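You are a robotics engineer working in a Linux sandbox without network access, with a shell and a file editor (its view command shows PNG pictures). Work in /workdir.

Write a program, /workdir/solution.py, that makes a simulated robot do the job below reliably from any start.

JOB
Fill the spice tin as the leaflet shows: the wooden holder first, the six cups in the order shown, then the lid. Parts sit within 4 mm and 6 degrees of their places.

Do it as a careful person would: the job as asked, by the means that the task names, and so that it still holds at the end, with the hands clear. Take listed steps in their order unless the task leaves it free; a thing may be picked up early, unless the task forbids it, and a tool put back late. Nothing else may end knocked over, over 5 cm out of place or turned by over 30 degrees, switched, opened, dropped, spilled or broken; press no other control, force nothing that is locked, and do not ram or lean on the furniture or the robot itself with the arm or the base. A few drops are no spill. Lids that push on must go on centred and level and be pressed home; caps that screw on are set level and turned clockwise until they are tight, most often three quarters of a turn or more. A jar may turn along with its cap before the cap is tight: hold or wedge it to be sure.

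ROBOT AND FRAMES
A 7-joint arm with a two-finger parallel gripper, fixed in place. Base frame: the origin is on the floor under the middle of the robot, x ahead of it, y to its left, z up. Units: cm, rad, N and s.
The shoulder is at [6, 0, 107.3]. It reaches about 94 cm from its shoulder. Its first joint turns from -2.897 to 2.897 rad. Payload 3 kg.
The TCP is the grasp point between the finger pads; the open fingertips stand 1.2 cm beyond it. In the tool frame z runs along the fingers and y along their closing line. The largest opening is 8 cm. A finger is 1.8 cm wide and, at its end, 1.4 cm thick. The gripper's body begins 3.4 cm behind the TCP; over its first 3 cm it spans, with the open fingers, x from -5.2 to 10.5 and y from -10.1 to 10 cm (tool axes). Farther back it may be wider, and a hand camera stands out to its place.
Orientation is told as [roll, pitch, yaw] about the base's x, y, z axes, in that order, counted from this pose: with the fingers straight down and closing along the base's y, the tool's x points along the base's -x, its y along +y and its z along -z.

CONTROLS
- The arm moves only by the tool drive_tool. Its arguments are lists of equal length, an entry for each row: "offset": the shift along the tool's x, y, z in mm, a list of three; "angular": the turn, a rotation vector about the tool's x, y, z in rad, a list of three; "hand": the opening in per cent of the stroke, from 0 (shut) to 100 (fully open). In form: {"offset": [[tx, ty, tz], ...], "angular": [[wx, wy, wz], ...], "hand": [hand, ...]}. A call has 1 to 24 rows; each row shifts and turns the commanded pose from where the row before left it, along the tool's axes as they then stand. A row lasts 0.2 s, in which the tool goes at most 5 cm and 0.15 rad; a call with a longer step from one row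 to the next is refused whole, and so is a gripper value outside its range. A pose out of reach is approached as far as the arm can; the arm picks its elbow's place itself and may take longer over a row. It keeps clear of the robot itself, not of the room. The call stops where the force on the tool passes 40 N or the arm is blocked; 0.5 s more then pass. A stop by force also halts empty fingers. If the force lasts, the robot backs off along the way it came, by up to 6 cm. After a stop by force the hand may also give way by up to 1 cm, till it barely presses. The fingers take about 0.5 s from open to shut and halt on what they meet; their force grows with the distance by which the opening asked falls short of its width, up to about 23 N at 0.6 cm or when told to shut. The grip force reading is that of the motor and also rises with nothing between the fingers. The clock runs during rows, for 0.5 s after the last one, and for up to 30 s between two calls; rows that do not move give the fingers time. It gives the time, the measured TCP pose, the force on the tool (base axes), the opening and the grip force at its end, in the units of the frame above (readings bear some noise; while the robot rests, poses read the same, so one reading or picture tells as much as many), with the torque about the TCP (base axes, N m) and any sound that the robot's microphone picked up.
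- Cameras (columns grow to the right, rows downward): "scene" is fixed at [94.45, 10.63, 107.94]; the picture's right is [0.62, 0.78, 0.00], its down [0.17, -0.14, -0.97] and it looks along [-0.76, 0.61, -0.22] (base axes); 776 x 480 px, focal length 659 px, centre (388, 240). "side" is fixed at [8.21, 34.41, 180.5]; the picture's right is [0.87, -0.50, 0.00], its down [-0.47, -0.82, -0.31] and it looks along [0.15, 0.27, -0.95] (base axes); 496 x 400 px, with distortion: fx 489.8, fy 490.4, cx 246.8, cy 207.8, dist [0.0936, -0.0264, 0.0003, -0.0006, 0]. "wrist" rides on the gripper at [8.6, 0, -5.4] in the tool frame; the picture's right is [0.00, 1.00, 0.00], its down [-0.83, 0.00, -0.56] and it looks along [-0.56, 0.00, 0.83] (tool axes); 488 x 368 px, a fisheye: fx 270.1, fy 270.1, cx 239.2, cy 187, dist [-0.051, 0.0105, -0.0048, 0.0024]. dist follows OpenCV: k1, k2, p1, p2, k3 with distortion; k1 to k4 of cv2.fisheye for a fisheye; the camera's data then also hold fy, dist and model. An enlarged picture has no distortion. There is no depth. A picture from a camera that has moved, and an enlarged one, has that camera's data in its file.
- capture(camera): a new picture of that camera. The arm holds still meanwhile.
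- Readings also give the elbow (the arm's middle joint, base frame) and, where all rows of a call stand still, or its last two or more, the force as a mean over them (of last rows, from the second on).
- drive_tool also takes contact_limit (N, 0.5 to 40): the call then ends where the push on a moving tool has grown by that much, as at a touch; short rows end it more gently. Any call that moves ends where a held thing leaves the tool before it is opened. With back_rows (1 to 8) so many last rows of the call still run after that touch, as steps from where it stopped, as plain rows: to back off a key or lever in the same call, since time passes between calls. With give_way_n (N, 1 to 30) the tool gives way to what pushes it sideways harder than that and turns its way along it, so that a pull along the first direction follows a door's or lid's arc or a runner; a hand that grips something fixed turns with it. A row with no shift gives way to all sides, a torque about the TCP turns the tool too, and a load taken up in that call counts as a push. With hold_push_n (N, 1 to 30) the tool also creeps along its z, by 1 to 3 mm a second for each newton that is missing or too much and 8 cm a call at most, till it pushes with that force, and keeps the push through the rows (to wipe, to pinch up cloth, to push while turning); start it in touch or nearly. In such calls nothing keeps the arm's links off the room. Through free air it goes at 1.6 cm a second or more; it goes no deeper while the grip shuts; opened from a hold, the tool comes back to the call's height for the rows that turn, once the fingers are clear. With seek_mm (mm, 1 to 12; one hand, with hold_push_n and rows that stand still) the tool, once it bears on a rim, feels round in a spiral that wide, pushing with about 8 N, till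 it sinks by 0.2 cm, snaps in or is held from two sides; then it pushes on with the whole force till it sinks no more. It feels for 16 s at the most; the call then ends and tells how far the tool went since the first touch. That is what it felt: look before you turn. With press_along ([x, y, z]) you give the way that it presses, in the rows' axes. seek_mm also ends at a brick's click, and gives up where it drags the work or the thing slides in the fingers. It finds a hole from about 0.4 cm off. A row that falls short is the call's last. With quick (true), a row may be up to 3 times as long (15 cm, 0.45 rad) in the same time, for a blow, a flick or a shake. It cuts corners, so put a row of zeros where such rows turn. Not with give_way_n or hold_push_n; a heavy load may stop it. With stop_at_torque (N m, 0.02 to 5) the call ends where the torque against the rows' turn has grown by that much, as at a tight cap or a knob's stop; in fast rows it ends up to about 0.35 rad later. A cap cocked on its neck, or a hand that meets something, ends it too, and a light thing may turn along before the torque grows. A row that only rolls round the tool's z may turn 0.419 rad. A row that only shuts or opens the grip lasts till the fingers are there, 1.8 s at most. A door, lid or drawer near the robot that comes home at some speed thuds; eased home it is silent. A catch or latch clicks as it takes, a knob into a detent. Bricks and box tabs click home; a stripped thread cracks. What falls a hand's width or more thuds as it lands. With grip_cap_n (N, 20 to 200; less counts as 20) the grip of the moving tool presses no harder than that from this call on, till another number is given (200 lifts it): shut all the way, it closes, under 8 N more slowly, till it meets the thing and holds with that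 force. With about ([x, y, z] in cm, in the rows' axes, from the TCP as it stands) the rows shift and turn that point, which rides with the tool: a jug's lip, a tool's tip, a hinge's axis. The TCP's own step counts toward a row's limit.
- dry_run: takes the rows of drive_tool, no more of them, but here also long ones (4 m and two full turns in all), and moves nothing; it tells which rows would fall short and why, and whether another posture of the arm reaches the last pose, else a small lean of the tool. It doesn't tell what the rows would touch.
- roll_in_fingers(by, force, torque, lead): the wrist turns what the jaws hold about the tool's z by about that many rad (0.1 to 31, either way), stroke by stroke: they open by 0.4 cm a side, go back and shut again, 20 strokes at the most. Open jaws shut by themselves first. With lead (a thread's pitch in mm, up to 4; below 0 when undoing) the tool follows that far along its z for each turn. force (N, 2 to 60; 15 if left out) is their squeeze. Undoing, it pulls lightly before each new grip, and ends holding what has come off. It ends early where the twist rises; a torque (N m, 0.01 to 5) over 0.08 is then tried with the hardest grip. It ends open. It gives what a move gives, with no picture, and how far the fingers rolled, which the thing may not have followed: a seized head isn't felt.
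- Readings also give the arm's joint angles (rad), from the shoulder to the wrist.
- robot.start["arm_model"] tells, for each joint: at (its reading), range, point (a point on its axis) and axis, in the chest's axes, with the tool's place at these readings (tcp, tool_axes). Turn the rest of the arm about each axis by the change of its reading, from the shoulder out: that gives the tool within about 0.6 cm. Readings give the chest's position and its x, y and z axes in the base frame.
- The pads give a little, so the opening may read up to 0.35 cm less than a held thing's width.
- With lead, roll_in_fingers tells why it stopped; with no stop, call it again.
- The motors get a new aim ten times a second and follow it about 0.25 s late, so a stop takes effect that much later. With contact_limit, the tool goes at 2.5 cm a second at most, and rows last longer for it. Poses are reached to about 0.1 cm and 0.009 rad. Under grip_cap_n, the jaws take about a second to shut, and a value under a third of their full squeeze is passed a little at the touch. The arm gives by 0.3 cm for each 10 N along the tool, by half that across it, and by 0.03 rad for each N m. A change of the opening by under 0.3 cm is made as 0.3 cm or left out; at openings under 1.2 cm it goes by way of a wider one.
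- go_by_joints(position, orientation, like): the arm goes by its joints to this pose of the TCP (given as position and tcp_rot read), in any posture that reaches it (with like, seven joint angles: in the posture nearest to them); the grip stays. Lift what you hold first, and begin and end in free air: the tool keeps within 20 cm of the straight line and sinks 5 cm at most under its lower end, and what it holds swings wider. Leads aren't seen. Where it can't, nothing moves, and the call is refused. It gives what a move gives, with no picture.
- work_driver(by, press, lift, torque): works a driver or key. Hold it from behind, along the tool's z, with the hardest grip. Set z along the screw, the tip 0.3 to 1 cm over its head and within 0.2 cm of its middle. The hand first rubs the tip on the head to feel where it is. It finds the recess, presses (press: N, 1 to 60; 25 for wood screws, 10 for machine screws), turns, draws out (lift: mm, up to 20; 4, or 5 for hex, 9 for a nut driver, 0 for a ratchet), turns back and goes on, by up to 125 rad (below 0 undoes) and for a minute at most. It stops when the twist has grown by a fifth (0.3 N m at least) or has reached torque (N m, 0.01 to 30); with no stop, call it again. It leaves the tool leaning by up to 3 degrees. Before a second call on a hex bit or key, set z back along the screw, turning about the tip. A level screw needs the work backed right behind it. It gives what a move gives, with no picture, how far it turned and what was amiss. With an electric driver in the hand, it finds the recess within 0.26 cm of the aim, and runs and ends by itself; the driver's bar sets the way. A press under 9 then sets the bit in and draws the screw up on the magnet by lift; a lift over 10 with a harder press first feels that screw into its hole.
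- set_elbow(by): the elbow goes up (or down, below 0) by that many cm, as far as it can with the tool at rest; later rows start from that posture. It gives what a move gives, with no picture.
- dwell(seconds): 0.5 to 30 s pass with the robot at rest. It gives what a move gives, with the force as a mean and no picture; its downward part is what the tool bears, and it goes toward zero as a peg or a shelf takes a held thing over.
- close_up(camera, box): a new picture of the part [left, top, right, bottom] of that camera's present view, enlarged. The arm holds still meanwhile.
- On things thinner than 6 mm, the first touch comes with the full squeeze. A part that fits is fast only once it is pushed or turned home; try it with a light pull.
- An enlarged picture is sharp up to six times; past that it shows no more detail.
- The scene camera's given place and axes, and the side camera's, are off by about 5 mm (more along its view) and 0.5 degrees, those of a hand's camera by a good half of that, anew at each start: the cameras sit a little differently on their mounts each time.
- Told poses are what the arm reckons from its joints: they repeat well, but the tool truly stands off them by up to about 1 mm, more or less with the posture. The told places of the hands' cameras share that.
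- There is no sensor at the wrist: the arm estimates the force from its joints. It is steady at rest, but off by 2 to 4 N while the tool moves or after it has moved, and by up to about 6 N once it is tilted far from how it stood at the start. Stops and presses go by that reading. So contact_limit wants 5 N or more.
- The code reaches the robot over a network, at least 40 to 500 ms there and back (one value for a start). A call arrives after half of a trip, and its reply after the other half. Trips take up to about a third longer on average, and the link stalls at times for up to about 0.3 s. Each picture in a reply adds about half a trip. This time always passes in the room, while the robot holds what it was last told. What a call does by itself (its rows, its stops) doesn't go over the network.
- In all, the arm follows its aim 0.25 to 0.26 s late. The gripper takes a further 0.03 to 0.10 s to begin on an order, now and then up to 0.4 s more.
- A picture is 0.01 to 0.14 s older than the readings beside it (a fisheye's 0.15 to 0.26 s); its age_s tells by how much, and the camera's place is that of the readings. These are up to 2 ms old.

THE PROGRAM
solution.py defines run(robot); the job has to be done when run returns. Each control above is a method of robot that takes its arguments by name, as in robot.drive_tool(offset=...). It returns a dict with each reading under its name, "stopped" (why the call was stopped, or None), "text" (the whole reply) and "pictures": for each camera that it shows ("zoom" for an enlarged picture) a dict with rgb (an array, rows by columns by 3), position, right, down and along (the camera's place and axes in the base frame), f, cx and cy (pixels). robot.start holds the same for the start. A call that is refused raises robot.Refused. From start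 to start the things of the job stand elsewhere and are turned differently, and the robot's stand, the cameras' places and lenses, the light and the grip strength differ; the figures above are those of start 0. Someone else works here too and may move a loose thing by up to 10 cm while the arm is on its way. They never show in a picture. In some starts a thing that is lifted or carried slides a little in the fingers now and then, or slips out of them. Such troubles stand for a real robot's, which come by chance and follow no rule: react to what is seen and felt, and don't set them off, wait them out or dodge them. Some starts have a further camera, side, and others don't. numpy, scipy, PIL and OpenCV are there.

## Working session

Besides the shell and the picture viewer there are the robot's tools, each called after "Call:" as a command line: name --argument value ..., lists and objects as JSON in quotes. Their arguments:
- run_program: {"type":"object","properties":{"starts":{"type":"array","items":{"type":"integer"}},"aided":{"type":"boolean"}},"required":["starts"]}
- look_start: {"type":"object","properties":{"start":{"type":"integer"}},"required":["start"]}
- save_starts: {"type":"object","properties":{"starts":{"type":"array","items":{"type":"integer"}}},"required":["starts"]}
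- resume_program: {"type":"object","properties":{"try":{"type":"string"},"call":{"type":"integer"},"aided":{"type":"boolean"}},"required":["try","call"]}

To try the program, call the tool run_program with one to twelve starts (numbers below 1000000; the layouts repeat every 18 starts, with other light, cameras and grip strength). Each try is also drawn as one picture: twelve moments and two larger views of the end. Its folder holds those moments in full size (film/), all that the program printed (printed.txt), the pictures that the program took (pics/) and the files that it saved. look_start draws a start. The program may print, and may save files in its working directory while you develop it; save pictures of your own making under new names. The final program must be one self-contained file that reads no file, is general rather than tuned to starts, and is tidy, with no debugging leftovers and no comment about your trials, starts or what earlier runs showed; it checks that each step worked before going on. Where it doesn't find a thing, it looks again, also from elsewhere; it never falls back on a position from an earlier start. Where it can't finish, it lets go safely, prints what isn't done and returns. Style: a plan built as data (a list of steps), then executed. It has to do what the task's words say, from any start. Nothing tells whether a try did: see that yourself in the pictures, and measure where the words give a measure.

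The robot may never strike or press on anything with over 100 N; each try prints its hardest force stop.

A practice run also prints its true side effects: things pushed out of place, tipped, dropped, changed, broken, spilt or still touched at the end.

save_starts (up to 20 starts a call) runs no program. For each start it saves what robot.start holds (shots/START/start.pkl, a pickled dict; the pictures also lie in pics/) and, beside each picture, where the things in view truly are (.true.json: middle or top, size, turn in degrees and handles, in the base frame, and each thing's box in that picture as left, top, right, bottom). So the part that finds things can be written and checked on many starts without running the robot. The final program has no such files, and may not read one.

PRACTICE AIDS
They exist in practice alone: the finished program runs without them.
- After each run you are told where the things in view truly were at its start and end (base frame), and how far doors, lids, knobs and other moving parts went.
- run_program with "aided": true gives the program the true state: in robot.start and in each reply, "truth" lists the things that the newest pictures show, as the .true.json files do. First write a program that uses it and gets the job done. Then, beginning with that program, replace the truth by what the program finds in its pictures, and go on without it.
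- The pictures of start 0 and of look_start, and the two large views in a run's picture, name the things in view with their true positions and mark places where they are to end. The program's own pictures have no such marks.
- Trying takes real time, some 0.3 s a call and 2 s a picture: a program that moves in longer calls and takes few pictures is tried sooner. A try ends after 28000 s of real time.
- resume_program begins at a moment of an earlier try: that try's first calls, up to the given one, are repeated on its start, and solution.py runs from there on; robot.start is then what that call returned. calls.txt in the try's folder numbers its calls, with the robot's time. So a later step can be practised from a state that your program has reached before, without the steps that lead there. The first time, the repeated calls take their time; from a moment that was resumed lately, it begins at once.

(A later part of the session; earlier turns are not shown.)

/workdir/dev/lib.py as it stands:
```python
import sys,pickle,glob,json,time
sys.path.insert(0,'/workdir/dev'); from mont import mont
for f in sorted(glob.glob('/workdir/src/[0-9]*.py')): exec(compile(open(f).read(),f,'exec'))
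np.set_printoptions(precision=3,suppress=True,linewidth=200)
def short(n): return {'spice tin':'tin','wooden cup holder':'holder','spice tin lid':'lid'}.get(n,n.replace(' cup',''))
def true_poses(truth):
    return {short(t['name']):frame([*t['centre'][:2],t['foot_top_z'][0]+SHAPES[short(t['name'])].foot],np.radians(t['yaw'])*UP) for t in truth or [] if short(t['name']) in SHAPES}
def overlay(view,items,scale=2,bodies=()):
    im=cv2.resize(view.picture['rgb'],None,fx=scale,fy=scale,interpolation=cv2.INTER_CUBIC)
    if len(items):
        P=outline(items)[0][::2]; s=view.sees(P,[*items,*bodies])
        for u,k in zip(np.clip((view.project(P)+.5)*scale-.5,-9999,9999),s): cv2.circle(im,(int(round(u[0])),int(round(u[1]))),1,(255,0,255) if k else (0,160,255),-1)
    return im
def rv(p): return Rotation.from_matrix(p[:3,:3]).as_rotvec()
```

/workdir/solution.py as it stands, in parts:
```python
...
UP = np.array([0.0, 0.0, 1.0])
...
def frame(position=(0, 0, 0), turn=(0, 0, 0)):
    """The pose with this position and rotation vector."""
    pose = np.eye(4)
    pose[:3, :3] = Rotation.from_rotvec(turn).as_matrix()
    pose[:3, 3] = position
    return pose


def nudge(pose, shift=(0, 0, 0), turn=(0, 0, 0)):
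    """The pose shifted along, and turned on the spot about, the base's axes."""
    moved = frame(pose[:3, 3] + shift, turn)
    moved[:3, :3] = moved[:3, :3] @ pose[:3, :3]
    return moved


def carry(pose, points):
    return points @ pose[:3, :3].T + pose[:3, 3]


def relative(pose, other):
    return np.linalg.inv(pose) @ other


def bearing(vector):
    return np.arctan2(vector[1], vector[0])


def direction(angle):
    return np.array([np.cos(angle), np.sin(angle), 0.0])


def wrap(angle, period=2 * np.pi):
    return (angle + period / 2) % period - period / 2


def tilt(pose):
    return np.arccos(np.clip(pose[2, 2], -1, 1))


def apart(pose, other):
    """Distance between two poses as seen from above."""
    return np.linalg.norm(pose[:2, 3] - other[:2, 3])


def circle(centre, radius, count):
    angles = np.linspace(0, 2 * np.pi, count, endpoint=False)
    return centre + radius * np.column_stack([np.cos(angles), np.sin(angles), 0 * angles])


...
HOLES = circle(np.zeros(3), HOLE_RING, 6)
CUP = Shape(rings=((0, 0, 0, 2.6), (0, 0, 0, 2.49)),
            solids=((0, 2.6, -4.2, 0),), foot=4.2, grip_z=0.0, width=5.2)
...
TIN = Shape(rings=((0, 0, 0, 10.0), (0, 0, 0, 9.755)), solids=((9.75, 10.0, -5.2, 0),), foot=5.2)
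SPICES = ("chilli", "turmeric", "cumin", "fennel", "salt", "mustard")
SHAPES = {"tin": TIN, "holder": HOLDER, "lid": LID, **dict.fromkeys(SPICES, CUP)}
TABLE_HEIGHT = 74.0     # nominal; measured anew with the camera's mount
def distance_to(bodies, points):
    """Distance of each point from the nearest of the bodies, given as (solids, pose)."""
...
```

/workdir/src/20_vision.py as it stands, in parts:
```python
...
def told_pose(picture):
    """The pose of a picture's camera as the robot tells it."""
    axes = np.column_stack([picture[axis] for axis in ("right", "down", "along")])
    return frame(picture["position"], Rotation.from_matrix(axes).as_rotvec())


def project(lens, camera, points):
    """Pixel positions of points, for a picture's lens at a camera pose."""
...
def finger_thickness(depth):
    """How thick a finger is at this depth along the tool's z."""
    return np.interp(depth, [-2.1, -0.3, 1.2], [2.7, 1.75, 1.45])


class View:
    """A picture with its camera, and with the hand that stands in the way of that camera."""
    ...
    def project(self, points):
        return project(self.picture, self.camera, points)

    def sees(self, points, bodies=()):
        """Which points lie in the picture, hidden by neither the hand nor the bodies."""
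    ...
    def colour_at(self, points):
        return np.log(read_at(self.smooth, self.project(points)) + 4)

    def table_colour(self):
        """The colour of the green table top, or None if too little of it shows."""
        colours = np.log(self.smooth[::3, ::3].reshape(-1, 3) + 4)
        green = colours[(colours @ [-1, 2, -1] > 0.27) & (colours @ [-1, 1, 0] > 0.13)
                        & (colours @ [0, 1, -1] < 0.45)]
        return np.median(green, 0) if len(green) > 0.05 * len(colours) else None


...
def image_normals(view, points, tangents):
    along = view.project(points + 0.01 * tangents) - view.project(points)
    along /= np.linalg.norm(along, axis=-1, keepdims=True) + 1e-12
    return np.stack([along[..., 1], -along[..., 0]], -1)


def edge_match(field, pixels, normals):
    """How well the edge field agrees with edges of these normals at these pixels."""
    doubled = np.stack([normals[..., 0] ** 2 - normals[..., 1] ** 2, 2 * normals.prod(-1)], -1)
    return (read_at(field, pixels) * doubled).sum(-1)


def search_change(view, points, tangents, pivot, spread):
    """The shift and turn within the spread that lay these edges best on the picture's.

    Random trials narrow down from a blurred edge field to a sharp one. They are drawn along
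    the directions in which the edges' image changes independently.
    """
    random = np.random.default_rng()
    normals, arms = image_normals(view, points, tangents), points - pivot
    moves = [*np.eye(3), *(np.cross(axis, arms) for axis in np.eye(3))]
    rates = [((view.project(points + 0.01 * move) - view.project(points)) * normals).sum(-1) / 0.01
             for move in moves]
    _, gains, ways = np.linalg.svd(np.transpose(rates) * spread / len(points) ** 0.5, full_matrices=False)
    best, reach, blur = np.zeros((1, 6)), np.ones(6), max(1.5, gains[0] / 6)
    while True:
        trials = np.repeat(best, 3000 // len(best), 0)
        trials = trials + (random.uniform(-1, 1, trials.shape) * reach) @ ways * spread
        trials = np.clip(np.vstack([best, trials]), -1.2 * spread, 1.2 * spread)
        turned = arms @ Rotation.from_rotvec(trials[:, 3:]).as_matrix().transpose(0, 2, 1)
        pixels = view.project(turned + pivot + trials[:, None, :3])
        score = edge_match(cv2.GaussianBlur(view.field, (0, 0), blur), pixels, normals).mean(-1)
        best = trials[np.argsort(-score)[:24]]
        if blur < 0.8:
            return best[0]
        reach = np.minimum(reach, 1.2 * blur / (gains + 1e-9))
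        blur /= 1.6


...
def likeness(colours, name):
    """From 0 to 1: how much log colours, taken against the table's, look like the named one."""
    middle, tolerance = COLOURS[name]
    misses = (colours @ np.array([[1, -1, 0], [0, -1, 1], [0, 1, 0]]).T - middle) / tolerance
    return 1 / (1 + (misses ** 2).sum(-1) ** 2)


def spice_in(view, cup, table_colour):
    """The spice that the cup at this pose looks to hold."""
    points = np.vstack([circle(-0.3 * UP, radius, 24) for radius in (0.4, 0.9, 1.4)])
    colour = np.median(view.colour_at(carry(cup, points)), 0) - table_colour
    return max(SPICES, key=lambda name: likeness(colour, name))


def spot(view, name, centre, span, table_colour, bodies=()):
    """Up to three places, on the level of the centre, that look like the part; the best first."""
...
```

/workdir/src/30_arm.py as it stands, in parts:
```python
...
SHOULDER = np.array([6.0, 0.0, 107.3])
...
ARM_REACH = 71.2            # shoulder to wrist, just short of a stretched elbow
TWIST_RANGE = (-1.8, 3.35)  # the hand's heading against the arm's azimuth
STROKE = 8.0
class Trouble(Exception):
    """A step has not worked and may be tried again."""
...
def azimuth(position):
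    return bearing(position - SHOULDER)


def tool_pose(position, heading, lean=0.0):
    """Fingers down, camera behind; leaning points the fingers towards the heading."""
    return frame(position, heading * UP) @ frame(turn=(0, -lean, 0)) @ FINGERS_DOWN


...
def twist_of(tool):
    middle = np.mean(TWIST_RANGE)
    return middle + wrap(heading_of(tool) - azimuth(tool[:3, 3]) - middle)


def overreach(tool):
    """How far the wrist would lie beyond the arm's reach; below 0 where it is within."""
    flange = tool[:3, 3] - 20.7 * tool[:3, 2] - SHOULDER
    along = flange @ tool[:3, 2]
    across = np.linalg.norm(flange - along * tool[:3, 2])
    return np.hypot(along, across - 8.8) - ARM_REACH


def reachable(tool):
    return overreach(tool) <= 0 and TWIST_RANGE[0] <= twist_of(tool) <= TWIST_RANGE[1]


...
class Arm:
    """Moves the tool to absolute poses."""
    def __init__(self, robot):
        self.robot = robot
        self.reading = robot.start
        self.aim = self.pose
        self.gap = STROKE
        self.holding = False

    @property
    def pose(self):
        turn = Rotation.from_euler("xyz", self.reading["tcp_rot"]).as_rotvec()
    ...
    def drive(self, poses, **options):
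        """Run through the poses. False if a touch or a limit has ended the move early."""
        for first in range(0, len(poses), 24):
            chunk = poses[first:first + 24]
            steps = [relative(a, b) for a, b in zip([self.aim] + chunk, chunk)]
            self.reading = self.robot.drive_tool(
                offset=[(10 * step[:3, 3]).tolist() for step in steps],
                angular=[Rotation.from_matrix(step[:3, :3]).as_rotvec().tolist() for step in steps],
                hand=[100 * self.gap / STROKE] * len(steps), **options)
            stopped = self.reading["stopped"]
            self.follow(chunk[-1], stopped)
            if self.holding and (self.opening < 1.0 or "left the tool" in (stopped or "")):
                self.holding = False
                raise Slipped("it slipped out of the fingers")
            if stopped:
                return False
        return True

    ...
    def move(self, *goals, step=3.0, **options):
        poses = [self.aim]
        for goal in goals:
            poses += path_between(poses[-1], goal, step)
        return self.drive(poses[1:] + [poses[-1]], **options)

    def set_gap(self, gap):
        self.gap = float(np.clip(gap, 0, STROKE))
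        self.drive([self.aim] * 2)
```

```bash
cd /workdir && python - <<'EOF'
p='src/20_vision.py'; s=open(p).read()
s=s.replace('''        turned = arms @ Rotation.from_rotvec(trials[:, 3:]).as_matrix().transpose(0, 2, 1)
        pixels = view.project(turned + pivot + trials[:, None, :3])
        score = edge_match(cv2.GaussianBlur(view.field, (0, 0), blur), pixels, normals).mean(-1)
''','''        turns = Rotation.from_rotvec(trials[:, 3:]).as_matrix().transpose(0, 2, 1)
        moved = arms @ turns + pivot + trials[:, None, :3]
        score = edge_match(cv2.GaussianBlur(view.field, (0, 0), blur), view.project(moved),
                           image_normals(view, moved, tangents @ turns)).mean(-1)
''')
s=s.replace("3000 // len(best)","1800 // len(best)")
open(p,'w').write(s)
p='src/30_arm.py'; s=open(p).read()
s=s.replace("TWIST_RANGE = (-1.8, 3.35)  #","TWIST_RANGE = (-1.85, 3.45)  #")
s=s.replace('''        self.holding = False

    @property
    def pose''','''        self.held = None

    @property
    def pose''')
s=s.replace('''            if self.holding and (self.opening < 1.0 or "left the tool" in (stopped or "")):
                self.holding = False
                raise''','''            if self.held and (self.opening < 1.0 or "left the tool" in (stopped or "")):
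                raise''')
open(p,'w').write(s)
EOF
cat > src/40_grip.py <<'EOF'


# ---------------------------------------------------------------- choosing a grip

HEADINGS = np.linspace(0, 2 * np.pi, 72, endpoint=False)
LEANS = np.arange(-0.8, 0.36, 0.05)     # beyond these the camera or the hand's body comes too low


def hand_points(gap):
    """Points on the fingers and on the underside of the hand and its camera, in the tool frame."""
    fingers = [(x, side * (gap / 2 + part * finger_thickness(depth)), depth)
               for depth in (1.2, 0.6, 0.0, -0.6, -1.3, -2.1) for x in (-0.9, 0, 0.9)
               for part in (0, 0.5, 1) for side in (-1, 1)]
    body = [(x, y, z) for x, z, half in ((-2.1, -3.3, 10), (2.1, -3.3, 10), (-5.2, -6, 5), (10, -5.4, 4))
            for y in np.arange(-half, half + 1)]
    return np.array(fingers + body)


def clearance(tools, gap, bodies):
    """How far the hand stays from the bodies and the table at each of the tool poses."""
    points = hand_points(gap) @ tools[:, :3, :3].transpose(0, 2, 1) + tools[:, None, :3, 3]
    near = [(shape, pose) for shape, pose in bodies if apart(pose, tools[0]) < shape.radius + 16]
    return np.minimum(distance_to(near, points), points[..., 2] - TABLE_HEIGHT).min(1)


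def widest_gap(tool, shape, bodies):
    """The opening round a part that leaves the fingers as much room outside as inside."""
    plays = np.arange(0.3, 1.3, 0.1)
    room = [min(play, clearance(tool[None], shape.width + 2 * play, bodies)[0] + 0.1) for play in plays]
    return shape.width + 2 * plays[np.argmax(room)]


def rate_tools(tools, gap, bodies, room):
    """What speaks against each tool pose: lack of reach, or less than the wanted room."""
    reach = np.array([(0 if reachable(tool) else 50) + 0.1 * max(0, overreach(tool) + 1.5)
                      + 0.5 * max(0, abs(twist_of(tool) - np.mean(TWIST_RANGE)) - 2.45) for tool in tools])
    return reach + 3 * np.maximum(0, room - clearance(tools, gap, bodies))


def tools_about(pose, grip, turns):
    """The tool poses that hold a part at this pose, for each of its turns about its axis."""
    return np.array([pose @ frame(turn=angle * UP) @ grip for angle in HEADINGS[::len(HEADINGS) // turns]])


def rate_placing(tools, shape, bodies, tin):
    """As rate_tools, and the camera should stand over the tin to see into it."""
    camera = tools[:, :2, 3] + 8.6 * tools[:, :2, 0]
    return rate_tools(tools, shape.width + 0.5, bodies, 0.4) + 0.02 * np.linalg.norm(camera - tin[:2, 3], axis=1)


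def choose_grip(shape, pose, goal, bodies, tin):
    """The tool's pose in a part's frame that suits both where the part is and where it goes."""
    best = (np.inf, None)
    for lean in sorted(LEANS, key=abs):
        for offset in (0.0, 0.5, -0.5) if shape is CUP else (0.0,):
            cost = abs(lean) + 0.3 * abs(offset)
            if cost >= best[0]:
                continue
            grip = tool_pose((offset, 0, shape.grip_z), 0.0, lean)
            picks, places = (tools_about(end, grip, len(HEADINGS)) for end in (pose, goal))
            picking = rate_tools(picks, shape.width + 1.4, bodies, 0.8)
            picking += [0.02 * abs(twist_of(tool)) for tool in picks]
            placing = rate_placing(places, shape, bodies, tin).reshape(shape.turns, -1).min(0)
            costs = cost + picking + np.tile(placing, shape.turns)
            if costs.min() < best[0]:
                best = costs.min(), relative(pose, picks[costs.argmin()])
    if best[0] >= 50:
        raise Trouble("it is out of reach")
    return best[1]
EOF
cat > src/50_eye.py <<'EOF'


# ---------------------------------------------------------------- knowing where the parts are

# How far a part may be from its expected pose: along x, y, z, then about them.
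STANDING = (1.0, 1.0, 0.8, 0.0, 0.0, 0.15)
JUST_FOUND = (1.0, 1.0, 0.8, 0.0, 0.0, 0.53)
ASKEW = (1.5, 1.5, 2.0, 0.4, 0.4, 0.53)
LOOSE = (0.7, 0.7, 0.7, 0.15, 0.15, 0.15)
SETTLED = (0.3, 0.3, 0.15, 0.0, 0.0, 0.03)
CONFIRMED = 0.7     # the share of a part's visible edges that a picture has to show


class Eye:
    """Finds and measures the parts with the hand camera, and remembers their poses."""

    def __init__(self, robot, arm):
        self.robot, self.arm = robot, arm
        self.lens = robot.start["pictures"]["wrist"]
        self.in_tool = relative(arm.pose, told_pose(self.lens))
        self.mount = np.eye(4)
        self.table_colour = None
        self.poses = {}             # in the base frame, but the held part's in the tool frame
        self.packed = ["tin"]       # the tin and what moves with it

    def pose(self, name):
        return self.arm.pose @ self.poses[name] if name == self.arm.held else self.poses[name]

    def keep(self, name, pose):
        self.poses[name] = relative(self.arm.pose, pose) if name == self.arm.held else pose

    def hold(self, name):
        """Note which part rides with the tool from now on, if any."""
        poses = {known: self.pose(known) for known in self.poses}
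        self.arm.held = name
        for known, pose in poses.items():
            self.keep(known, pose)

    def bodies_but(self, *names):
        return [(SHAPES[name], self.pose(name)) for name in self.poses if name not in names]

    def view_of(self, reply, camera):
        self.arm.reading = reply
        return View(reply["pictures"][camera], self.mount, self.arm.pose, self.arm.opening)

    def wide(self):
        view = self.view_of(self.robot.capture(camera="wrist"), "wrist")
        if view.table_colour() is not None:
            self.table_colour = view.table_colour()
        return view

    def zoom(self, pose, radius):
        """A picture, as large as can be, of the disc of this radius about the pose."""
        camera = self.arm.pose @ self.in_tool @ self.mount
        pixels = project(self.lens, camera, carry(pose, circle(np.zeros(3), radius, 36)))
        size = np.array(self.lens["rgb"].shape[1::-1])
        box = np.r_[np.clip(pixels.min(0), 0, size - 40), np.clip(pixels.max(0), 40, size)]
        if max(box[2:] - box[:2]) > 0.65 * size[0]:
            return self.wide()
        return self.view_of(self.robot.close_up(camera="wrist", box=box.astype(int).tolist()), "zoom")

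    def measure(self, names, spread, guess=None, view=None):
        """Measure parts as one rigid group, near the first one's pose. False if they aren't there."""
        first = names[0]
        guess = self.pose(first) if guess is None else guess
        group = [(SHAPES[first], guess)]
        group += [(SHAPES[name], guess @ relative(self.pose(first), self.pose(name))) for name in names[1:]]
        view = view or self.zoom(guess, SHAPES[first].radius + spread[0])
        spread = np.array(spread) * (1, 1, 1, 1, 1, "holder" in names)
        quality, motion = 0.0, np.eye(4)
        for share in (1.0, 0.3, 1.0):
            if quality < 0.9:
                trial = fit(view, group, share * spread, self.bodies_but(*names))
                quality, motion = max((quality, motion), trial, key=lambda result: result[0])
        if quality < CONFIRMED:
            return False
        if first in SPICES and spice_in(view, motion @ guess, self.table_colour) != first:
            return False
        for name, (_, pose) in zip(names, group):
            self.keep(name, motion @ pose)
        return True

    def group(self, name):
        return self.packed if name == "tin" else [name]

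    def locate(self, names, centre, span, fallen=False):
        """Search one wide picture for parts, and confirm each close up. Returns those not found."""
        view = self.wide()
        if self.table_colour is None:
            return names
        hiding = [(SHAPES[name], self.pose(name)) for name in [self.arm.held] if name]
        rests = ((0.0, JUST_FOUND), (0.0, ASKEW), (2.5, ASKEW), (5.0, ASKEW)) if fallen else ((0.0, JUST_FOUND),)

        def found(name):
            last = self.poses[name] if name == "tin" and name in self.poses else np.eye(4)
            for rise, spread in rests:
                level = np.r_[centre[:2], TABLE_HEIGHT + SHAPES[name].foot + rise]
                for place in spot(view, name, level, span, self.table_colour, hiding):
                    if self.measure(self.group(name), spread, nudge(last, place - last[:3, 3])):
                        return True
            return False

        return [name for name in names if not found(name)]

    def track(self, name):
        """Measure a part anew where it was; if it is gone, search the picture round about."""
        spread = STANDING if tilt(self.pose(name)) < 0.02 else LOOSE
        if not self.measure(self.group(name), spread) and self.locate([name], self.pose(name)[:3, 3], 16):
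            raise Trouble(f"the {name} is not where it was")

    def track_held(self):
        if not (self.measure([self.arm.held], LOOSE) or self.measure([self.arm.held], ASKEW)):
            raise Trouble("it cannot be made out in the fingers")

    def adjust_mount(self, sightings):
        """Correct the camera's mount so that sightings of one point agree. False if none does.

        A sighting is the camera's told pose, and the point as that camera measured it.
        """
        def misses(values):
            mount = frame(values[:3], values[3:])
            points = np.array([carry(camera @ mount, point) for camera, point in sightings])
            return (points - points.mean(0)).ravel()

        values = least_squares(lambda v: np.r_[misses(v) / 0.03, v[:3] / 0.3, v[3:] / 0.005], np.zeros(6)).x
        if np.abs(misses(values)).max() > 0.12:
            return False
        self.mount = frame(values[:3], values[3:])
        return True
EOF
cat > src/60_job.py <<'EOF'


# ---------------------------------------------------------------- the plan

@dataclass(frozen=True)
class Step:
    part: str
    base: str               # the part that takes it
    seat: tuple             # where its origin ends, in the frame of the base
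    depth: float            # how far it sinks in before it is home
    slack: float            # how far short of home it may be let go
    press: float = 0.0      # the force that presses it home


def cup_step(spice, hour):
    """A cup goes into the hole at this hour of the leaflet's view from above."""
    return Step(spice, "holder", (*HOLES[-hour // 2 % 6, :2], 2.4), depth=1.8, slack=1.4)


PLAN = [
    Step("holder", "tin", (0, 0, -3.0), depth=4.8, slack=0.4),
    cup_step("chilli", 12),
    cup_step("turmeric", 2),
    cup_step("cumin", 8),
    cup_step("fennel", 10),
    cup_step("salt", 4),
    cup_step("mustard", 6),
    Step("lid", "tin", (0, 0, 0.25), depth=0.65, slack=0.3, press=20.0),
]
# Where to look from when searching: azimuth against the table's, and distance from the shoulder.
SURVEY = [(0.0, 46), (-0.55, 46), (0.55, 46), (0.4, 60), (0.0, 60), (-0.4, 60), (-1.0, 46), (1.0, 46)]
# How to look at one cup to learn the camera's mount: twist, lean, height over the cup.
CALIBRATION = [(0.0, 0.3, 9), (-1.5, -0.35, 8), (0.0, 0.0, 16), (1.5, -0.35, 8), (3.1, 0.0, 8)]
TWELVE_O_CLOCK = 0.25       # against the line from the shoulder, so that every hole is in easy reach
TRAVEL_HEIGHT = TABLE_HEIGHT + 11.5
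CARRY_HEIGHT = TABLE_HEIGHT + TIN.foot + 1.8    # of a carried part's underside
ATTEMPTS = 5


# ---------------------------------------------------------------- doing it

def table_azimuth(pictures):
    """The direction in which the first pictures show the table within the arm's reach."""
    points = np.vstack([circle(SHOULDER * (1, 1, 0) + TABLE_HEIGHT * UP, radius, 180) for radius in range(50, 90, 2)])
    on_table = np.zeros(len(points), bool)
    for view in map(View, pictures.values()):
        if view.table_colour() is not None:
            on_table |= view.sees(points) & (likeness(view.colour_at(points) - view.table_colour(), "table") > 0.8)
    if not on_table.any():
        raise Trouble("the table is not in sight")
    return azimuth(points[on_table].mean(0))


class Job:
    def __init__(self, robot):
        self.robot = robot
        self.arm = Arm(robot)
        self.eye = Eye(robot, self.arm)
        self.middle = azimuth(self.arm.pose[:3, 3])
        self.homes = {}     # where each part stood on the table

    def go(self, *goals, **options):
        if not self.arm.move(*goals, **options):
            raise Trouble(f"the arm was stopped ({self.arm.reading['stopped']})")

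    def travel(self, goal):
        """Rise clear of the parts, then go to a goal that is clear of them too."""
        self.go(nudge(self.arm.aim, max(0.0, TRAVEL_HEIGHT - self.arm.aim[2, 3]) * UP), goal)

    def survey_pose(self, turn, radius):
        return tool_pose(SHOULDER + radius * direction(self.middle + turn), self.middle + turn, -0.12)

    def survey(self, names, fallen=False):
        """Look over the table until the parts are found. Returns those that are not."""
        for turn, radius in SURVEY:
            if names:
                self.travel(self.survey_pose(turn, radius))
                names = self.eye.locate(names, SHOULDER + (radius + 14) * direction(self.middle + turn), 45, fallen)
        return names

    def find(self, name):
        """Look for a part from above its last place, from either side of that, then all over."""
        self.arm.set_gap(STROKE)
        if name in self.eye.poses:
            last = self.eye.pose(name)[:3, 3]
            for twist, lean in ((0.0, -0.1), (1.5, -0.3), (-1.5, -0.3)):
                self.travel(tool_pose((*last[:2], TABLE_HEIGHT + 20), azimuth(last) + twist, lean))
                if not self.eye.locate([name], last, 20, fallen=name != "tin"):
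                    return
        if self.survey([name], fallen=name != "tin"):
            raise Trouble(f"the {name} cannot be found")

    def calibrate(self):
        """Learn how the camera sits on its mount, from one cup seen from several sides."""
        cups = [name for name in SPICES if name in self.eye.poses]
        for name in sorted(cups, key=lambda cup: abs(apart(self.eye.pose(cup), frame(SHOULDER)) - 52)):
            sightings = []
            for twist, lean, height in CALIBRATION:
                place = self.eye.pose(name)[:3, 3]
                self.travel(tool_pose(place + height * UP, azimuth(place) + twist, lean))
                if not self.eye.measure([name], STANDING):
                    self.find(name)
                    break
                camera = self.arm.pose @ self.eye.in_tool
                sightings.append((camera, relative(camera @ self.eye.mount, self.eye.pose(name))[:3, 3]))
            if len(sightings) == len(CALIBRATION) and self.eye.adjust_mount(sightings):
                return
        raise Trouble("the hand camera cannot be calibrated")

    def prepare(self):
        self.middle = table_azimuth(self.robot.start["pictures"])
        self.survey(list(SHAPES))
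        self.calibrate()

    def goal(self, step):
        """The part's final pose, by the latest measurement of the part that takes it."""
        base = self.eye.pose(step.base)
        twelve = azimuth(base[:3, 3]) + TWELVE_O_CLOCK
        return frame(carry(base, np.array(step.seat)), twelve * UP)

    def pick(self, step):
        """Take the part and lift it, looking at it anew on the way and before the fingers shut."""
        name, shape, arm, eye = step.part, SHAPES[step.part], self.arm, self.eye
        for _ in range(4):
            expected = eye.pose(name)
            grip = choose_grip(shape, expected, self.goal(step), eye.bodies_but(name), eye.pose("tin"))
            arm.gap = STROKE
            self.travel(nudge(expected @ grip, 8 * UP))
            eye.track(name)
            if np.abs(relative(expected, eye.pose(name)) - np.eye(4))[:3].max(0) @ (10, 10, 10, 1) < 1.5:
                break
        else:
            raise Trouble("it does not stay in its place")
        grasp = eye.pose(name) @ grip
        arm.gap = widest_gap(grasp, shape, eye.bodies_but(name))
        self.go(nudge(grasp, 4 * UP))
        self.go(grasp, step=0.3, contact_limit=7)
        if not eye.measure([name], SETTLED if tilt(eye.pose(name)) < 0.02 else LOOSE):
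            raise Trouble("it is not between the fingers")
        self.go(eye.pose(name) @ grip @ relative(arm.pose, arm.aim))
        if eye.pose(name)[2, 3] < TABLE_HEIGHT + shape.foot + 0.5 and apart(eye.pose(name), eye.pose("tin")) > TIN.radius:
            self.homes[name] = eye.pose(name)
        arm.set_gap(0.0)
        if abs(arm.opening - shape.width) > 0.5:
            raise Trouble("the fingers have not shut on it")
        eye.hold(name)
        self.go(nudge(arm.aim, (CARRY_HEIGHT + shape.foot - eye.pose(name)[2, 3]) * UP))
        eye.track_held()

    def tool_for(self, name, goal):
        """The best tool pose that brings the held part, as it now sits in the fingers, to the goal."""
        shape, eye = SHAPES[name], self.eye
        tools = tools_about(goal, relative(eye.pose(name), self.arm.pose), shape.turns)
        costs = rate_placing(tools, shape, eye.bodies_but(name), eye.pose("tin"))
        costs += [0.05 * abs(twist_of(tool) - twist_of(self.arm.aim)) for tool in tools]
        return tools[costs.argmin()]

    def bring(self, step):
        """Carry the part over its place, with a look at the tin from where the part doesn't hide it."""
        shape, goal = SHAPES[step.part], self.goal(step)
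        rise = (CARRY_HEIGHT + shape.foot - goal[2, 3]) * UP
        tool = nudge(self.tool_for(step.part, goal), rise)
        if shape is not CUP:
            side = tool[:3, 1] * np.sign(tool[:3, 1] @ (self.arm.aim - tool)[:3, 3])
            tool = nudge(tool, 8 * side - 2 * direction(azimuth(goal[:3, 3])))
        self.go(tool)
        self.eye.track_held()
        self.eye.track("tin")
        self.go(nudge(self.tool_for(step.part, self.goal(step)), rise))

    def insert(self, step):
        """Line the part up just over its place and lower it until it bears."""
        name, arm, eye = step.part, self.arm, self.eye
        entry = (step.depth + 0.8) * UP
        for _ in range(3):
            self.go(nudge(self.tool_for(name, self.goal(step)), entry), step=0.5, contact_limit=7)
            eye.track_held()
            if step.base != "tin":
                eye.track("tin")
                eye.measure([step.base], SETTLED)
            goal = self.goal(step)
            seat = self.tool_for(name, goal) @ relative(arm.pose, arm.aim)
            self.go(nudge(seat, entry))
            for limit in (6, 8):
                arm.move(nudge(seat, -0.25 * UP), step=0.12, contact_limit=limit)
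                if eye.pose(name)[2, 3] < goal[2, 3] + 0.15:
                    break
            eye.track_held()
            if eye.pose(name)[2, 3] < goal[2, 3] + step.slack and tilt(eye.pose(name)) < 0.08:
                return
            self.go(nudge(arm.aim, (goal[2, 3] - eye.pose(name)[2, 3]) * UP + entry))
        raise Trouble("it does not go in")

    def press(self, force):
        self.arm.move(nudge(self.arm.aim, -1.0 * UP), step=0.08, contact_limit=force)

    def let_go(self):
        name, arm = self.arm.held, self.arm
        self.eye.hold(None)
        arm.set_gap(widest_gap(arm.pose, SHAPES[name], self.eye.bodies_but(name)))
        self.go(nudge(arm.aim, 2 * UP), step=0.5)
        self.go(nudge(arm.aim, 8 * UP))
        arm.set_gap(STROKE)

    def check(self, step):
        """See that the part sits level in its place, and count it as packed."""
        name, eye = step.part, self.eye
        eye.keep(name, nudge(eye.pose(name), (self.goal(step) - eye.pose(name))[2, 3] * UP))
        if not eye.measure([name], LOOSE):
            raise Trouble("it is not seen in its place")
        if name != "lid":
            eye.track("tin")
        pose = eye.pose(name)
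        miss = (pose - self.goal(step))[:3, 3]
        if np.hypot(*miss[:2]) > 0.38 or abs(miss[2]) > 0.3 or tilt(pose) * SHAPES[name].radius > 0.25:
            raise Trouble("it does not sit in its place")
        yaw = bearing(self.goal(step)[:3, 0])
        yaw += wrap(bearing(pose[:3, 0]) - yaw, 2 * np.pi / SHAPES[name].turns)
        eye.keep(name, frame(pose[:3, 3], yaw * UP))
        eye.packed.append(name)

    def put_back(self):
        """Stand the held part where it was taken from."""
        name = self.arm.held
        rise = (CARRY_HEIGHT - TABLE_HEIGHT) * UP
        tool = self.tool_for(name, self.homes.get(name, self.eye.pose(name)))
        self.arm.move(nudge(self.arm.aim, (tool[2, 3] - self.arm.aim[2, 3]) * UP + rise), nudge(tool, rise))
        self.arm.move(nudge(tool, -1.0 * UP), step=0.2, contact_limit=7)
        self.let_go()

    def free_hand(self):
        """Whatever has happened, end with the hand empty, open and over the parts."""
        try:
            if self.arm.held and self.arm.opening > 1.0:
                self.put_back()
        except Trouble:
            pass
        self.eye.hold(None)
        if self.arm.gap == 0.0 and self.arm.opening > 1.0:
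            self.arm.set_gap(self.arm.opening + 0.6)
        self.arm.move(nudge(self.arm.aim, max(0.0, TRAVEL_HEIGHT + 3 - self.arm.aim[2, 3]) * UP), step=1.0)
        self.arm.set_gap(STROKE)

    def carry_out(self, step):
        """Do a step; after trouble, find the parts anew and try again."""
        for attempt in range(ATTEMPTS):
            try:
                for name in (step.part, "tin"):
                    if attempt or name not in self.eye.poses:
                        self.find(name)
                self.pick(step)
                self.bring(step)
                self.insert(step)
                if step.press:
                    self.press(step.press)
                self.let_go()
                self.check(step)
                return
            except Trouble as trouble:
                print(f"{step.part}: {trouble}")
                self.free_hand()
        raise Trouble(f"the {step.part} is not in its place after {ATTEMPTS} attempts")

    def withdraw(self):
        self.free_hand()
        self.arm.move(self.survey_pose(0.0, 46))


def run(robot):
    job = Job(robot)
    try:
        job.prepare()
        for step in PLAN:
            job.carry_out(step)
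        print("The tin is filled and its lid is on.")
    except (Trouble, robot.Refused) as trouble:
        print(f"Stopped: {trouble}. Not done:", ", ".join(s.part for s in PLAN if s.part not in job.eye.packed))
    job.withdraw()
EOF
cat > dev/tail.py <<'EOF'


# ======== development logging
import pickle, time, traceback, inspect
np.set_printoptions(precision=2, suppress=True, linewidth=220)
_log = []; _txt = open('dev.txt', 'w'); _S = {'truth': {}}
def _rv(p): return Rotation.from_matrix(p[:3, :3]).as_rotvec()
def _say(*a): print(*a, file=_txt, flush=True)
def _where(): return '/'.join([f.function for f in inspect.stack(0)[2:] if f.function in vars(Job) and f.function not in ('go', 'travel', 'carry_out', 'prepare')][::-1])
def _short(n): return {'spice tin': 'tin', 'wooden cup holder': 'holder', 'spice tin lid': 'lid'}.get(n, n.replace(' cup', ''))
_fit = fit
def fit(view, group, spread, others=()):
    t = time.process_time(); q, m = _fit(view, group, spread, others)
    _S['fits'].append(dict(q=q, m=m, group=group, spread=spread, others=others, t=time.process_time() - t)); _S['view'] = view
    return q, m
_measure = Eye.measure
def _m(self, names, spread, guess=None, view=None):
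    _S['fits'] = []; ok = _measure(self, names, spread, guess, view); v = _S['view']; b = max(_S['fits'], key=lambda f: f['q'])
    g = b['group'][0][1]; p = b['m'] @ g; tr = _S['truth'].get(names[0]); extra = ''
    if tr: extra = ' TRUE err %s tilt %s' % (p[:3, 3] - [*tr['centre'][:2], tr['foot_top_z'][0] + SHAPES[names[0]].foot], tr['tilt'])
    if names[0] == self.arm.held or 'pick' in _where(): extra += ' inhand %s' % relative(self.arm.pose, p)[:3, 3]
    _say('#%d' % len(_log), _where(), '+'.join(n[:4] for n in names), 'OK' if ok else 'FAIL', 'q', [round(f['q'], 2) for f in _S['fits']], 'at', p[:3, 3], 'd', (p - g)[:3, 3], 'tilt', np.degrees(p[:2, 2]).round(1), 'yaw %.1f' % np.degrees(_rv(b['m'])[2]), 'f%d' % v.picture['f'] + extra)
    _log.append(dict(tag=_where(), names=list(names), ok=ok, pic=v.picture, mount=self.mount, tool=v.tool, opening=v.opening, green=self.table_colour, spread=spread, q=b['q'], m=b['m'],
                     group=[(n, x[1]) for n, x in zip(names, b['group'])], others=[(n, self.pose(n)) for n in self.poses if n not in names]))
    return ok
Eye.measure = _m
_view_of = Eye.view_of
def _v(self, reply, camera):
    _S['truth'] = {_short(t['name']): t for t in reply.get('truth') or []}
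    v = _view_of(self, reply, camera)
    if inspect.stack(0)[2].function == 'locate':
        _say('#%d' % len(_log), _where(), 'WIDE')
        _log.append(dict(tag=_where() + ' wide', names=[], pic=v.picture, mount=self.mount, tool=v.tool, opening=v.opening, group=[], others=[], m=np.eye(4), q=0))
    return v
Eye.view_of = _v
_drive = Arm.drive
def _d(self, poses, **o):
    try: return _drive(self, poses, **o)
    finally:
        r = self.reading; e = relative(poses[-1], self.pose)
        _say('     mv', _where(), 't%.0f' % r['clock'], 'n%d' % len(poses), o or '', 'to', self.pose[:3, 3], 'tw %.2f' % twist_of(self.pose), 'lean %.2f' % np.arcsin(self.pose[2, 0] * -1), 'err', (self.pose - poses[-1])[:3, 3], '%.3f' % np.linalg.norm(_rv(e)), 'F', np.array(r['wrist_force']), 'op', r['opening'], 'j7 %.2f' % r['joint angles'][6] if 'joint angles' in r else '', r['stopped'] or '', r.get('sound') or '')
Arm.drive = _d
_adjust = Eye.adjust_mount
def _a(self, s):
    ok = _adjust(self, s); _say('MOUNT', ok, self.mount[:3, 3], _rv(self.mount) * 1000); return ok
Eye.adjust_mount = _a
_free = Job.free_hand
def _f(self):
    import sys
    if sys.exc_info()[1]: _say('TROUBLE', sys.exc_info()[1])
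    _free(self)
Job.free_hand = _f
_run = run
def run(robot):
    _say(list(robot.start.keys()))
    try: _run(robot)
    finally: pickle.dump(_log, open('log.pkl', 'wb'))
EOF
cat > build.sh <<'EOF'
#!/bin/sh
cd /workdir
if [ "$1" = final ]; then cat src/[0-9]*.py > solution.py; else cat src/[0-9]*.py dev/tail.py > solution.py; fi
python -c "import ast;ast.parse(open('solution.py').read())" && wc -l solution.py
EOF
chmod +x build.sh; ./build.sh
cat > dev/p1.py <<'EOF'
exec(open('dev/lib.py').read())
for i in range(18):
    s=pickle.load(open(f'shots/{i}/start.pkl','rb')); T={}
    for c in ('scene','side'): T.update(true_poses(json.load(open(f'shots/{i}/pics/000_{c}.true.json'))['things']))
    az=azimuth(T['tin'][:3,3]); A=[azimuth(p[:3,3]) for p in T.values()]
    print(i,'table az err',round(np.degrees(table_azimuth(s['pictures'])-az)),round(np.degrees(table_azimuth({k:v for k,v in s['pictures'].items() if k!='side'})-az)),'range',np.degrees([min(A)-az,max(A)-az]).round(),end=' ')
    t0=time.time()
    for st in PLAN:
        sh=SHAPES[st.part]; goal=frame(carry(T[st.base],np.array(st.seat)),(az+TWELVE_O_CLOCK)*UP); B=[(SHAPES[n],p) for n,p in T.items() if n!=st.part]
        g=choose_grip(sh,T[st.part],goal,B,T['tin']); pk=T[st.part]@g
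        tools=tools_about(goal,g,sh.turns); c=rate_placing(tools,sh,B,T['tin']); pl=tools[c.argmin()]
        print('| %s l%.2f o%.1f tw%.1f>%.1f c%.1f/%.2f'%(st.part[:3],np.arcsin(-pk[2,0]),np.hypot(*g[:2,3]),twist_of(pk),twist_of(pl),min(9,clearance(pk[None],sh.width+1.4,B)[0]),clearance(pl[None],sh.width+.5,B)[0]),end='')
        T[st.part]=goal
    print(' %.1fs'%(time.time()-t0))
EOF
python dev/p1.py
```

```text
1039 solution.py
0 table az err -2 -3 range [-26.  31.] | hol l0.00 o0.0 tw-0.0>-0.4 c2.5/2.21| chi l0.10 o0.0 tw0.0>0.1 c1.0/0.99| tur l0.00 o0.0 tw0.0>-0.9 c3.0/0.50| cum l0.00 o0.0 tw0.0>2.3 c3.0/1.20| fen l0.00 o0.5 tw-0.0>1.2 c3.0/0.24| sal l0.00 o0.5 tw0.0>-1.8 c3.0/0.53| mus l0.00 o0.5 tw-0.0>3.4 c3.0/0.24| lid l-0.50 o0.0 tw3.1>2.5 c1.1/1.00 2.6s
1 table az err -6 -7 range [-20.  29.] | hol l0.00 o0.0 tw0.0>2.2 c2.5/2.21| chi l0.00 o0.0 tw-0.0>0.2 c3.0/1.20| tur l0.00 o0.0 tw0.0>-0.9 c3.0/0.50| cum l0.00 o0.0 tw-0.0>2.3 c2.3/1.20| fen l0.00 o0.5 tw0.0>1.2 c2.6/0.24| sal l0.00 o0.5 tw0.0>-1.8 c3.0/0.53| mus l0.00 o0.5 tw-0.0>3.4 c3.0/0.24| lid l0.00 o0.0 tw0.0>2.3 c1.4/1.27 1.9s
2 table az err -2 -3 range [-22.  30.] | hol l0.00 o0.0 tw0.0>0.7 c2.5/2.21| chi l0.30 o0.0 tw0.0>0.2 c2.8/0.99| tur l0.20 o0.0 tw-0.0>-0.9 c2.5/0.51| cum l0.00 o0.0 tw0.0>2.3 c3.0/1.20| fen l0.00 o0.5 tw-0.0>1.2 c3.0/0.24| sal l0.00 o0.5 tw0.0>-1.8 c3.0/0.53| mus l0.00 o0.5 tw0.0>3.4 c3.0/0.24| lid l0.35 o0.0 tw0.0>1.0 c1.2/1.06 2.6s
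3 table az err -8 -9 range [-30.  27.] | hol l0.00 o0.0 tw-0.0>-0.6 c2.5/2.21| chi l0.10 o0.0 tw-0.0>0.1 c2.9/0.99| tur l0.05 o0.0 tw-0.0>-0.9 c3.0/0.50| cum l0.00 o0.0 tw-0.0>2.3 c1.8/1.20| fen l0.00 o0.5 tw0.0>1.2 c1.3/0.24| sal l0.00 o0.5 tw0.0>-1.8 c3.0/0.53| mus l0.00 o0.5 tw0.0>3.4 c3.0/0.24| lid l0.20 o0.0 tw0.0>-0.1 c1.2/1.16 2.1s
4 table az err -8 -11 range [-32.  26.] | hol l0.00 o0.0 tw0.0>2.3 c2.5/2.21| chi l0.00 o0.0 tw-0.0>0.2 c3.0/1.20| tur l0.00 o0.0 tw0.0>-0.9 c3.0/0.50| cum l0.00 o0.0 tw-0.4>2.3 c1.0/1.20| fen l0.00 o0.5 tw0.0>1.2 c3.0/0.24| sal l0.00 o0.5 tw0.0>-1.8 c3.0/0.53| mus l0.00 o0.5 tw0.0>3.4 c3.0/0.24| lid l0.10 o0.0 tw0.0>3.0 c1.3/1.25 1.9s
5 table az err -8 -11 range [-32.  26.] | hol l0.00 o0.0 tw0.0>-0.2 c2.5/2.21| chi l0.00 o0.0 tw-0.0>0.2 c3.0/1.20| tur l0.00 o0.0 tw0.0>-0.9 c3.0/0.50| cum l0.00 o0.0 tw-0.0>2.3 c3.0/1.20| fen l0.00 o0.5 tw-0.0>1.2 c3.0/0.24| sal l0.00 o0.5 tw0.0>-1.8 c3.0/0.53| mus l0.00 o0.5 tw-0.0>3.4 c3.0/0.24| lid l0.35 o0.0 tw0.0>0.9 c1.2/1.06 2.0s
6 table az err -8 -13 range [-33.  29.] | hol l0.00 o0.0 tw0.0>0.7 c2.5/2.21| chi l0.00 o0.0 tw0.0>0.2 c3.0/1.20| tur l0.00 o0.0 tw-0.0>-0.9 c2.5/0.50| cum l0.00 o0.0 tw-0.2>2.3 c0.9/1.20| fen l0.00 o0.5 tw-0.0>1.2 c3.0/0.24| sal l0.00 o0.5 tw0.0>-1.8 c3.0/0.53| mus l0.00 o0.5 tw-0.0>3.4 c3.0/0.24| lid l0.00 o0.0 tw0.0>2.9 c1.4/1.27 2.0s
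7 table az err -7 -11 range [-27.  26.] | hol l0.00 o0.0 tw-0.0>1.3 c2.5/2.21| chi l0.00 o0.0 tw0.3>0.2 c0.9/1.20| tur l0.00 o0.0 tw-0.3>-0.9 c1.0/0.50| cum l0.00 o0.0 tw0.0>2.3 c1.6/1.20| fen l0.00 o0.5 tw-0.0>1.2 c3.0/0.24| sal l0.00 o0.5 tw-0.0>-1.8 c3.0/0.53| mus l0.00 o0.5 tw-0.0>3.4 c2.3/0.24| lid l0.05 o0.0 tw0.0>2.4 c1.4/1.28 2.1s
8 table az err -4 -7 range [-28.  27.] | hol l0.35 o0.0 tw-0.0>-0.2 c2.3/1.30| chi l0.25 o0.0 tw0.0>0.2 c2.8/1.01| tur l0.20 o0.0 tw0.0>-0.9 c2.8/0.51| cum l0.00 o0.0 tw-0.0>2.3 c3.0/1.20| fen l0.00 o0.5 tw0.0>1.2 c2.9/0.24| sal l0.00 o0.5 tw0.0>-1.8 c3.0/0.53| mus l0.00 o0.5 tw0.0>3.4 c3.0/0.24| lid l-0.55 o0.0 tw3.1>2.5 c1.1/0.99 3.0s
9 table az err -5 -4 range [-30.  30.] | hol l0.00 o0.0 tw0.0>1.8 c2.5/2.21| chi l0.00 o0.0 tw0.0>0.2 c1.8/1.20| tur l0.00 o0.0 tw0.0>-0.9 c2.4/0.50| cum l0.00 o0.0 tw0.0>2.3 c3.0/1.20| fen l0.00 o0.5 tw0.0>1.2 c3.0/0.24| sal l0.00 o0.5 tw0.0>-1.8 c3.0/0.53| mus l0.00 o0.5 tw0.0>3.4 c3.0/0.24| lid l0.00 o0.0 tw-0.0>-0.1 c1.4/1.27 2.0s
10 table az err -8 -10 range [-31.  25.] | hol l0.00 o0.0 tw0.0>2.3 c2.5/2.21| chi l0.00 o0.0 tw0.0>0.2 c1.8/1.20| tur l0.00 o0.0 tw0.0>-0.9 c2.5/0.50| cum l0.00 o0.0 tw0.0>2.3 c3.0/1.20| fen l0.00 o0.5 tw0.0>1.2 c3.0/0.24| sal l0.00 o0.5 tw0.0>-1.8 c3.0/0.53| mus l0.00 o0.5 tw0.0>3.4 c3.0/0.24| lid l0.00 o0.0 tw-0.0>0.3 c1.4/1.27 1.9s
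11 table az err -13 -16 range [-30.  37.] | hol l0.00 o0.0 tw0.0>1.8 c2.5/2.21| chi l0.00 o0.0 tw-0.0>0.2 c3.0/1.20| tur l0.00 o0.0 tw-0.0>-0.9 c3.0/0.50| cum l0.00 o0.0 tw0.0>2.3 c2.5/1.20| fen l0.00 o0.5 tw0.0>1.2 c2.5/0.24| sal l0.00 o0.5 tw-0.0>-1.8 c3.0/0.53| mus l0.00 o0.5 tw0.0>3.4 c2.5/0.24| lid l0.00 o0.0 tw-0.0>0.3 c1.4/1.27 2.2s
12 table az err -6 -6 range [-32.  28.] | hol l0.00 o0.0 tw-0.0>1.7 c2.5/2.21| chi l0.00 o0.0 tw-0.0>0.2 c3.0/1.20| tur l0.00 o0.0 tw0.0>-0.9 c1.2/0.50| cum l0.00 o0.0 tw0.0>2.3 c3.0/1.20| fen l0.00 o0.5 tw-0.0>1.2 c3.0/0.24| sal l0.00 o0.5 tw-0.0>-1.8 c3.0/0.53| mus l0.00 o0.5 tw0.0>3.4 c3.0/0.24| lid l0.00 o0.0 tw0.0>0.8 c1.4/1.27 2.1s
13 table az err -11 -13 range [-31.  38.] | hol l0.00 o0.0 tw-0.0>0.3 c2.5/2.21| chi l0.00 o0.0 tw0.0>0.2 c3.0/1.20| tur l0.00 o0.0 tw0.0>-0.9 c3.0/0.50| cum l0.00 o0.0 tw-0.0>2.3 c3.0/1.20| fen l0.00 o0.5 tw0.0>1.2 c3.0/0.24| sal l0.00 o0.5 tw-0.0>-1.8 c3.0/0.53| mus l0.00 o0.5 tw-0.0>3.4 c2.8/0.24| lid l0.00 o0.0 tw0.0>-1.4 c1.4/1.27 2.0s
14 table az err -5 -7 range [-25.  28.] | hol l0.00 o0.0 tw-0.0>-0.4 c2.5/2.21| chi l0.00 o0.0 tw-0.0>0.2 c3.0/1.20| tur l0.00 o0.0 tw-0.0>-0.9 c3.0/0.50| cum l0.00 o0.0 tw0.0>2.3 c3.0/1.20| fen l0.00 o0.5 tw-0.0>1.2 c3.0/0.24| sal l0.00 o0.5 tw0.0>-1.8 c3.0/0.53| mus l0.00 o0.5 tw-0.0>3.4 c2.3/0.24| lid l0.25 o0.0 tw0.0>3.0 c1.2/1.12 2.2s
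15 table az err -6 -8 range [-29.  28.] | hol l0.00 o0.0 tw0.0>0.9 c2.5/2.21| chi l0.00 o0.0 tw0.0>0.2 c3.0/1.20| tur l0.00 o0.0 tw0.0>-0.9 c3.0/0.50| cum l0.00 o0.0 tw-0.0>2.3 c2.4/1.20| fen l0.00 o0.5 tw-0.0>1.2 c3.0/0.24| sal l0.00 o0.5 tw0.0>-1.8 c3.0/0.53| mus l0.00 o0.5 tw-0.0>3.4 c3.0/0.24| lid l0.05 o0.0 tw-0.0>-0.4 c1.4/1.28 2.1s
16 table az err -7 -8 range [-23.  32.] | hol l0.00 o0.0 tw0.0>-1.3 c2.5/2.21| chi l0.05 o0.0 tw-0.0>0.2 c0.9/1.16| tur l0.00 o0.0 tw-0.0>-0.9 c2.5/0.50| cum l0.00 o0.0 tw-0.0>2.3 c1.0/1.20| fen l0.00 o0.5 tw-0.0>1.2 c3.0/0.24| sal l0.00 o0.5 tw0.0>-1.8 c3.0/0.53| mus l0.00 o0.5 tw0.0>3.4 c3.0/0.24| lid l0.00 o0.0 tw0.0>0.1 c1.4/1.27 2.1s
17 table az err -6 -7 range [-29.  33.] | hol l0.00 o0.0 tw-0.0>-1.2 c2.5/2.21| chi l0.00 o0.0 tw0.0>0.2 c2.2/1.20| tur l0.00 o0.0 tw-0.0>-0.9 c1.3/0.50| cum l0.00 o0.0 tw0.0>2.3 c1.0/1.20| fen l0.00 o0.5 tw-0.0>1.2 c3.0/0.24| sal l0.00 o0.5 tw0.0>-1.8 c3.0/0.53| mus l0.00 o0.5 tw0.0>3.4 c3.0/0.24| lid l0.20 o0.0 tw0.0>0.3 c1.2/1.16 2.3s
```

Call:
run_program --starts '[9]' --aided true

```text
start 9: the program crashed; ended at 6 s after 2 calls; force stops 0; side effects: none; picture: runs/006_start9/film.png
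truly, at the start (base frame, cm): spice tin middle [26.2, 63.4, 76.6], turned 174.0 degrees; wooden cup holder middle [0.8, 58.8, 76.1], turned -174.0 degrees; turmeric cup middle [35.8, 45.9, 76.1], turned -2.0 degrees; chilli cup middle [-3.2, 42.3, 76.1], turned 178.0 degrees; fennel cup middle [51.4, 41.8, 76.1], turned 49.0 degrees; cumin cup middle [17.5, 43.1, 76.1], turned -74.0 degrees; mustard cup middle [26.0, 47.5, 76.1], turned 169.0 degrees; salt cup middle [6.3, 43.1, 76.1], turned 26.0 degrees; spice tin lid middle [52.0, 61.6, 75.6], turned 173.0 degrees
truly, at the end (base frame, cm): spice tin middle [26.2, 63.4, 76.6], turned 174.0 degrees; wooden cup holder middle [0.8, 58.8, 76.1], turned -174.0 degrees; turmeric cup middle [35.8, 45.9, 76.1], turned -2.0 degrees; chilli cup middle [-3.2, 42.3, 76.1], turned 178.0 degrees; fennel cup middle [51.4, 41.8, 76.1], turned 49.0 degrees; cumin cup middle [17.5, 43.1, 76.1], turned -74.0 degrees; mustard cup middle [26.0, 47.5, 76.1], turned 169.0 degrees; salt cup middle [6.3, 43.1, 76.1], turned 26.0 degrees; spice tin lid middle [52.0, 61.6, 75.6], turned 173.0 degrees
Traceback (most recent call last):
  File "solution.py", line 1038, in run
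    try: _run(robot)
         ~~~~^^^^^^^
  File "solution.py", line 976, in run
    job.prepare()
    ~~~~~~~~~~~^^
  File "solution.py", line 816, in prepare
    self.survey(list(SHAPES))
    ~~~~~~~~~~~^^^^^^^^^^^^^^
  File "solution.py", line 782, in survey
    names = self.eye.locate(names, SHOULDER + (radius + 14) * direction(self.middle + turn), 45, fallen)
  File "solution.py", line 663, in locate
    view = self.wide()
  File "solution.py", line 622, in wide
    view = self.view_of(self.robot.capture(camera="wrist"), "wrist")
  File "solution.py", line 1012, in _v
    v = _view_of(self, reply, camera)
  File "solution.py", line 619, in view_of
    return View(reply["pictures"][camera], self.mount, self.arm.pose, self.arm.opening)
                                                       ^^^^^^^^^^^^^
  File "solution.py", line 466, in pose
    turn = Rotation.from_euler("xyz", self.reading["tcp_rot"]).as_rotvec()
                                      ~~~~~~~~~~~~^^^^^^^^^^^
KeyError: 'tcp_rot'
```

```bash
cd /workdir && python - <<'EOF'
p='src/50_eye.py'; s=open(p).read()
s=s.replace("        self.arm.reading = reply\n","")
open(p,'w').write(s)
p='dev/tail.py'; s=open(p).read()
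s=s.replace("    v = _view_of(self, reply, camera)\n","""    v = _view_of(self, reply, camera)
    e = relative(self.arm.pose @ self.in_tool, told_pose(v.picture))
    if np.abs(e[:3, 3]).max() > 0.025 or np.abs(_rv(e)).max() > 0.002: _say('   camera vs tool', e[:3, 3], _rv(e) * 1000)
""")
open(p,'w').write(s)
EOF
./build.sh
```

```text
1040 solution.py
```

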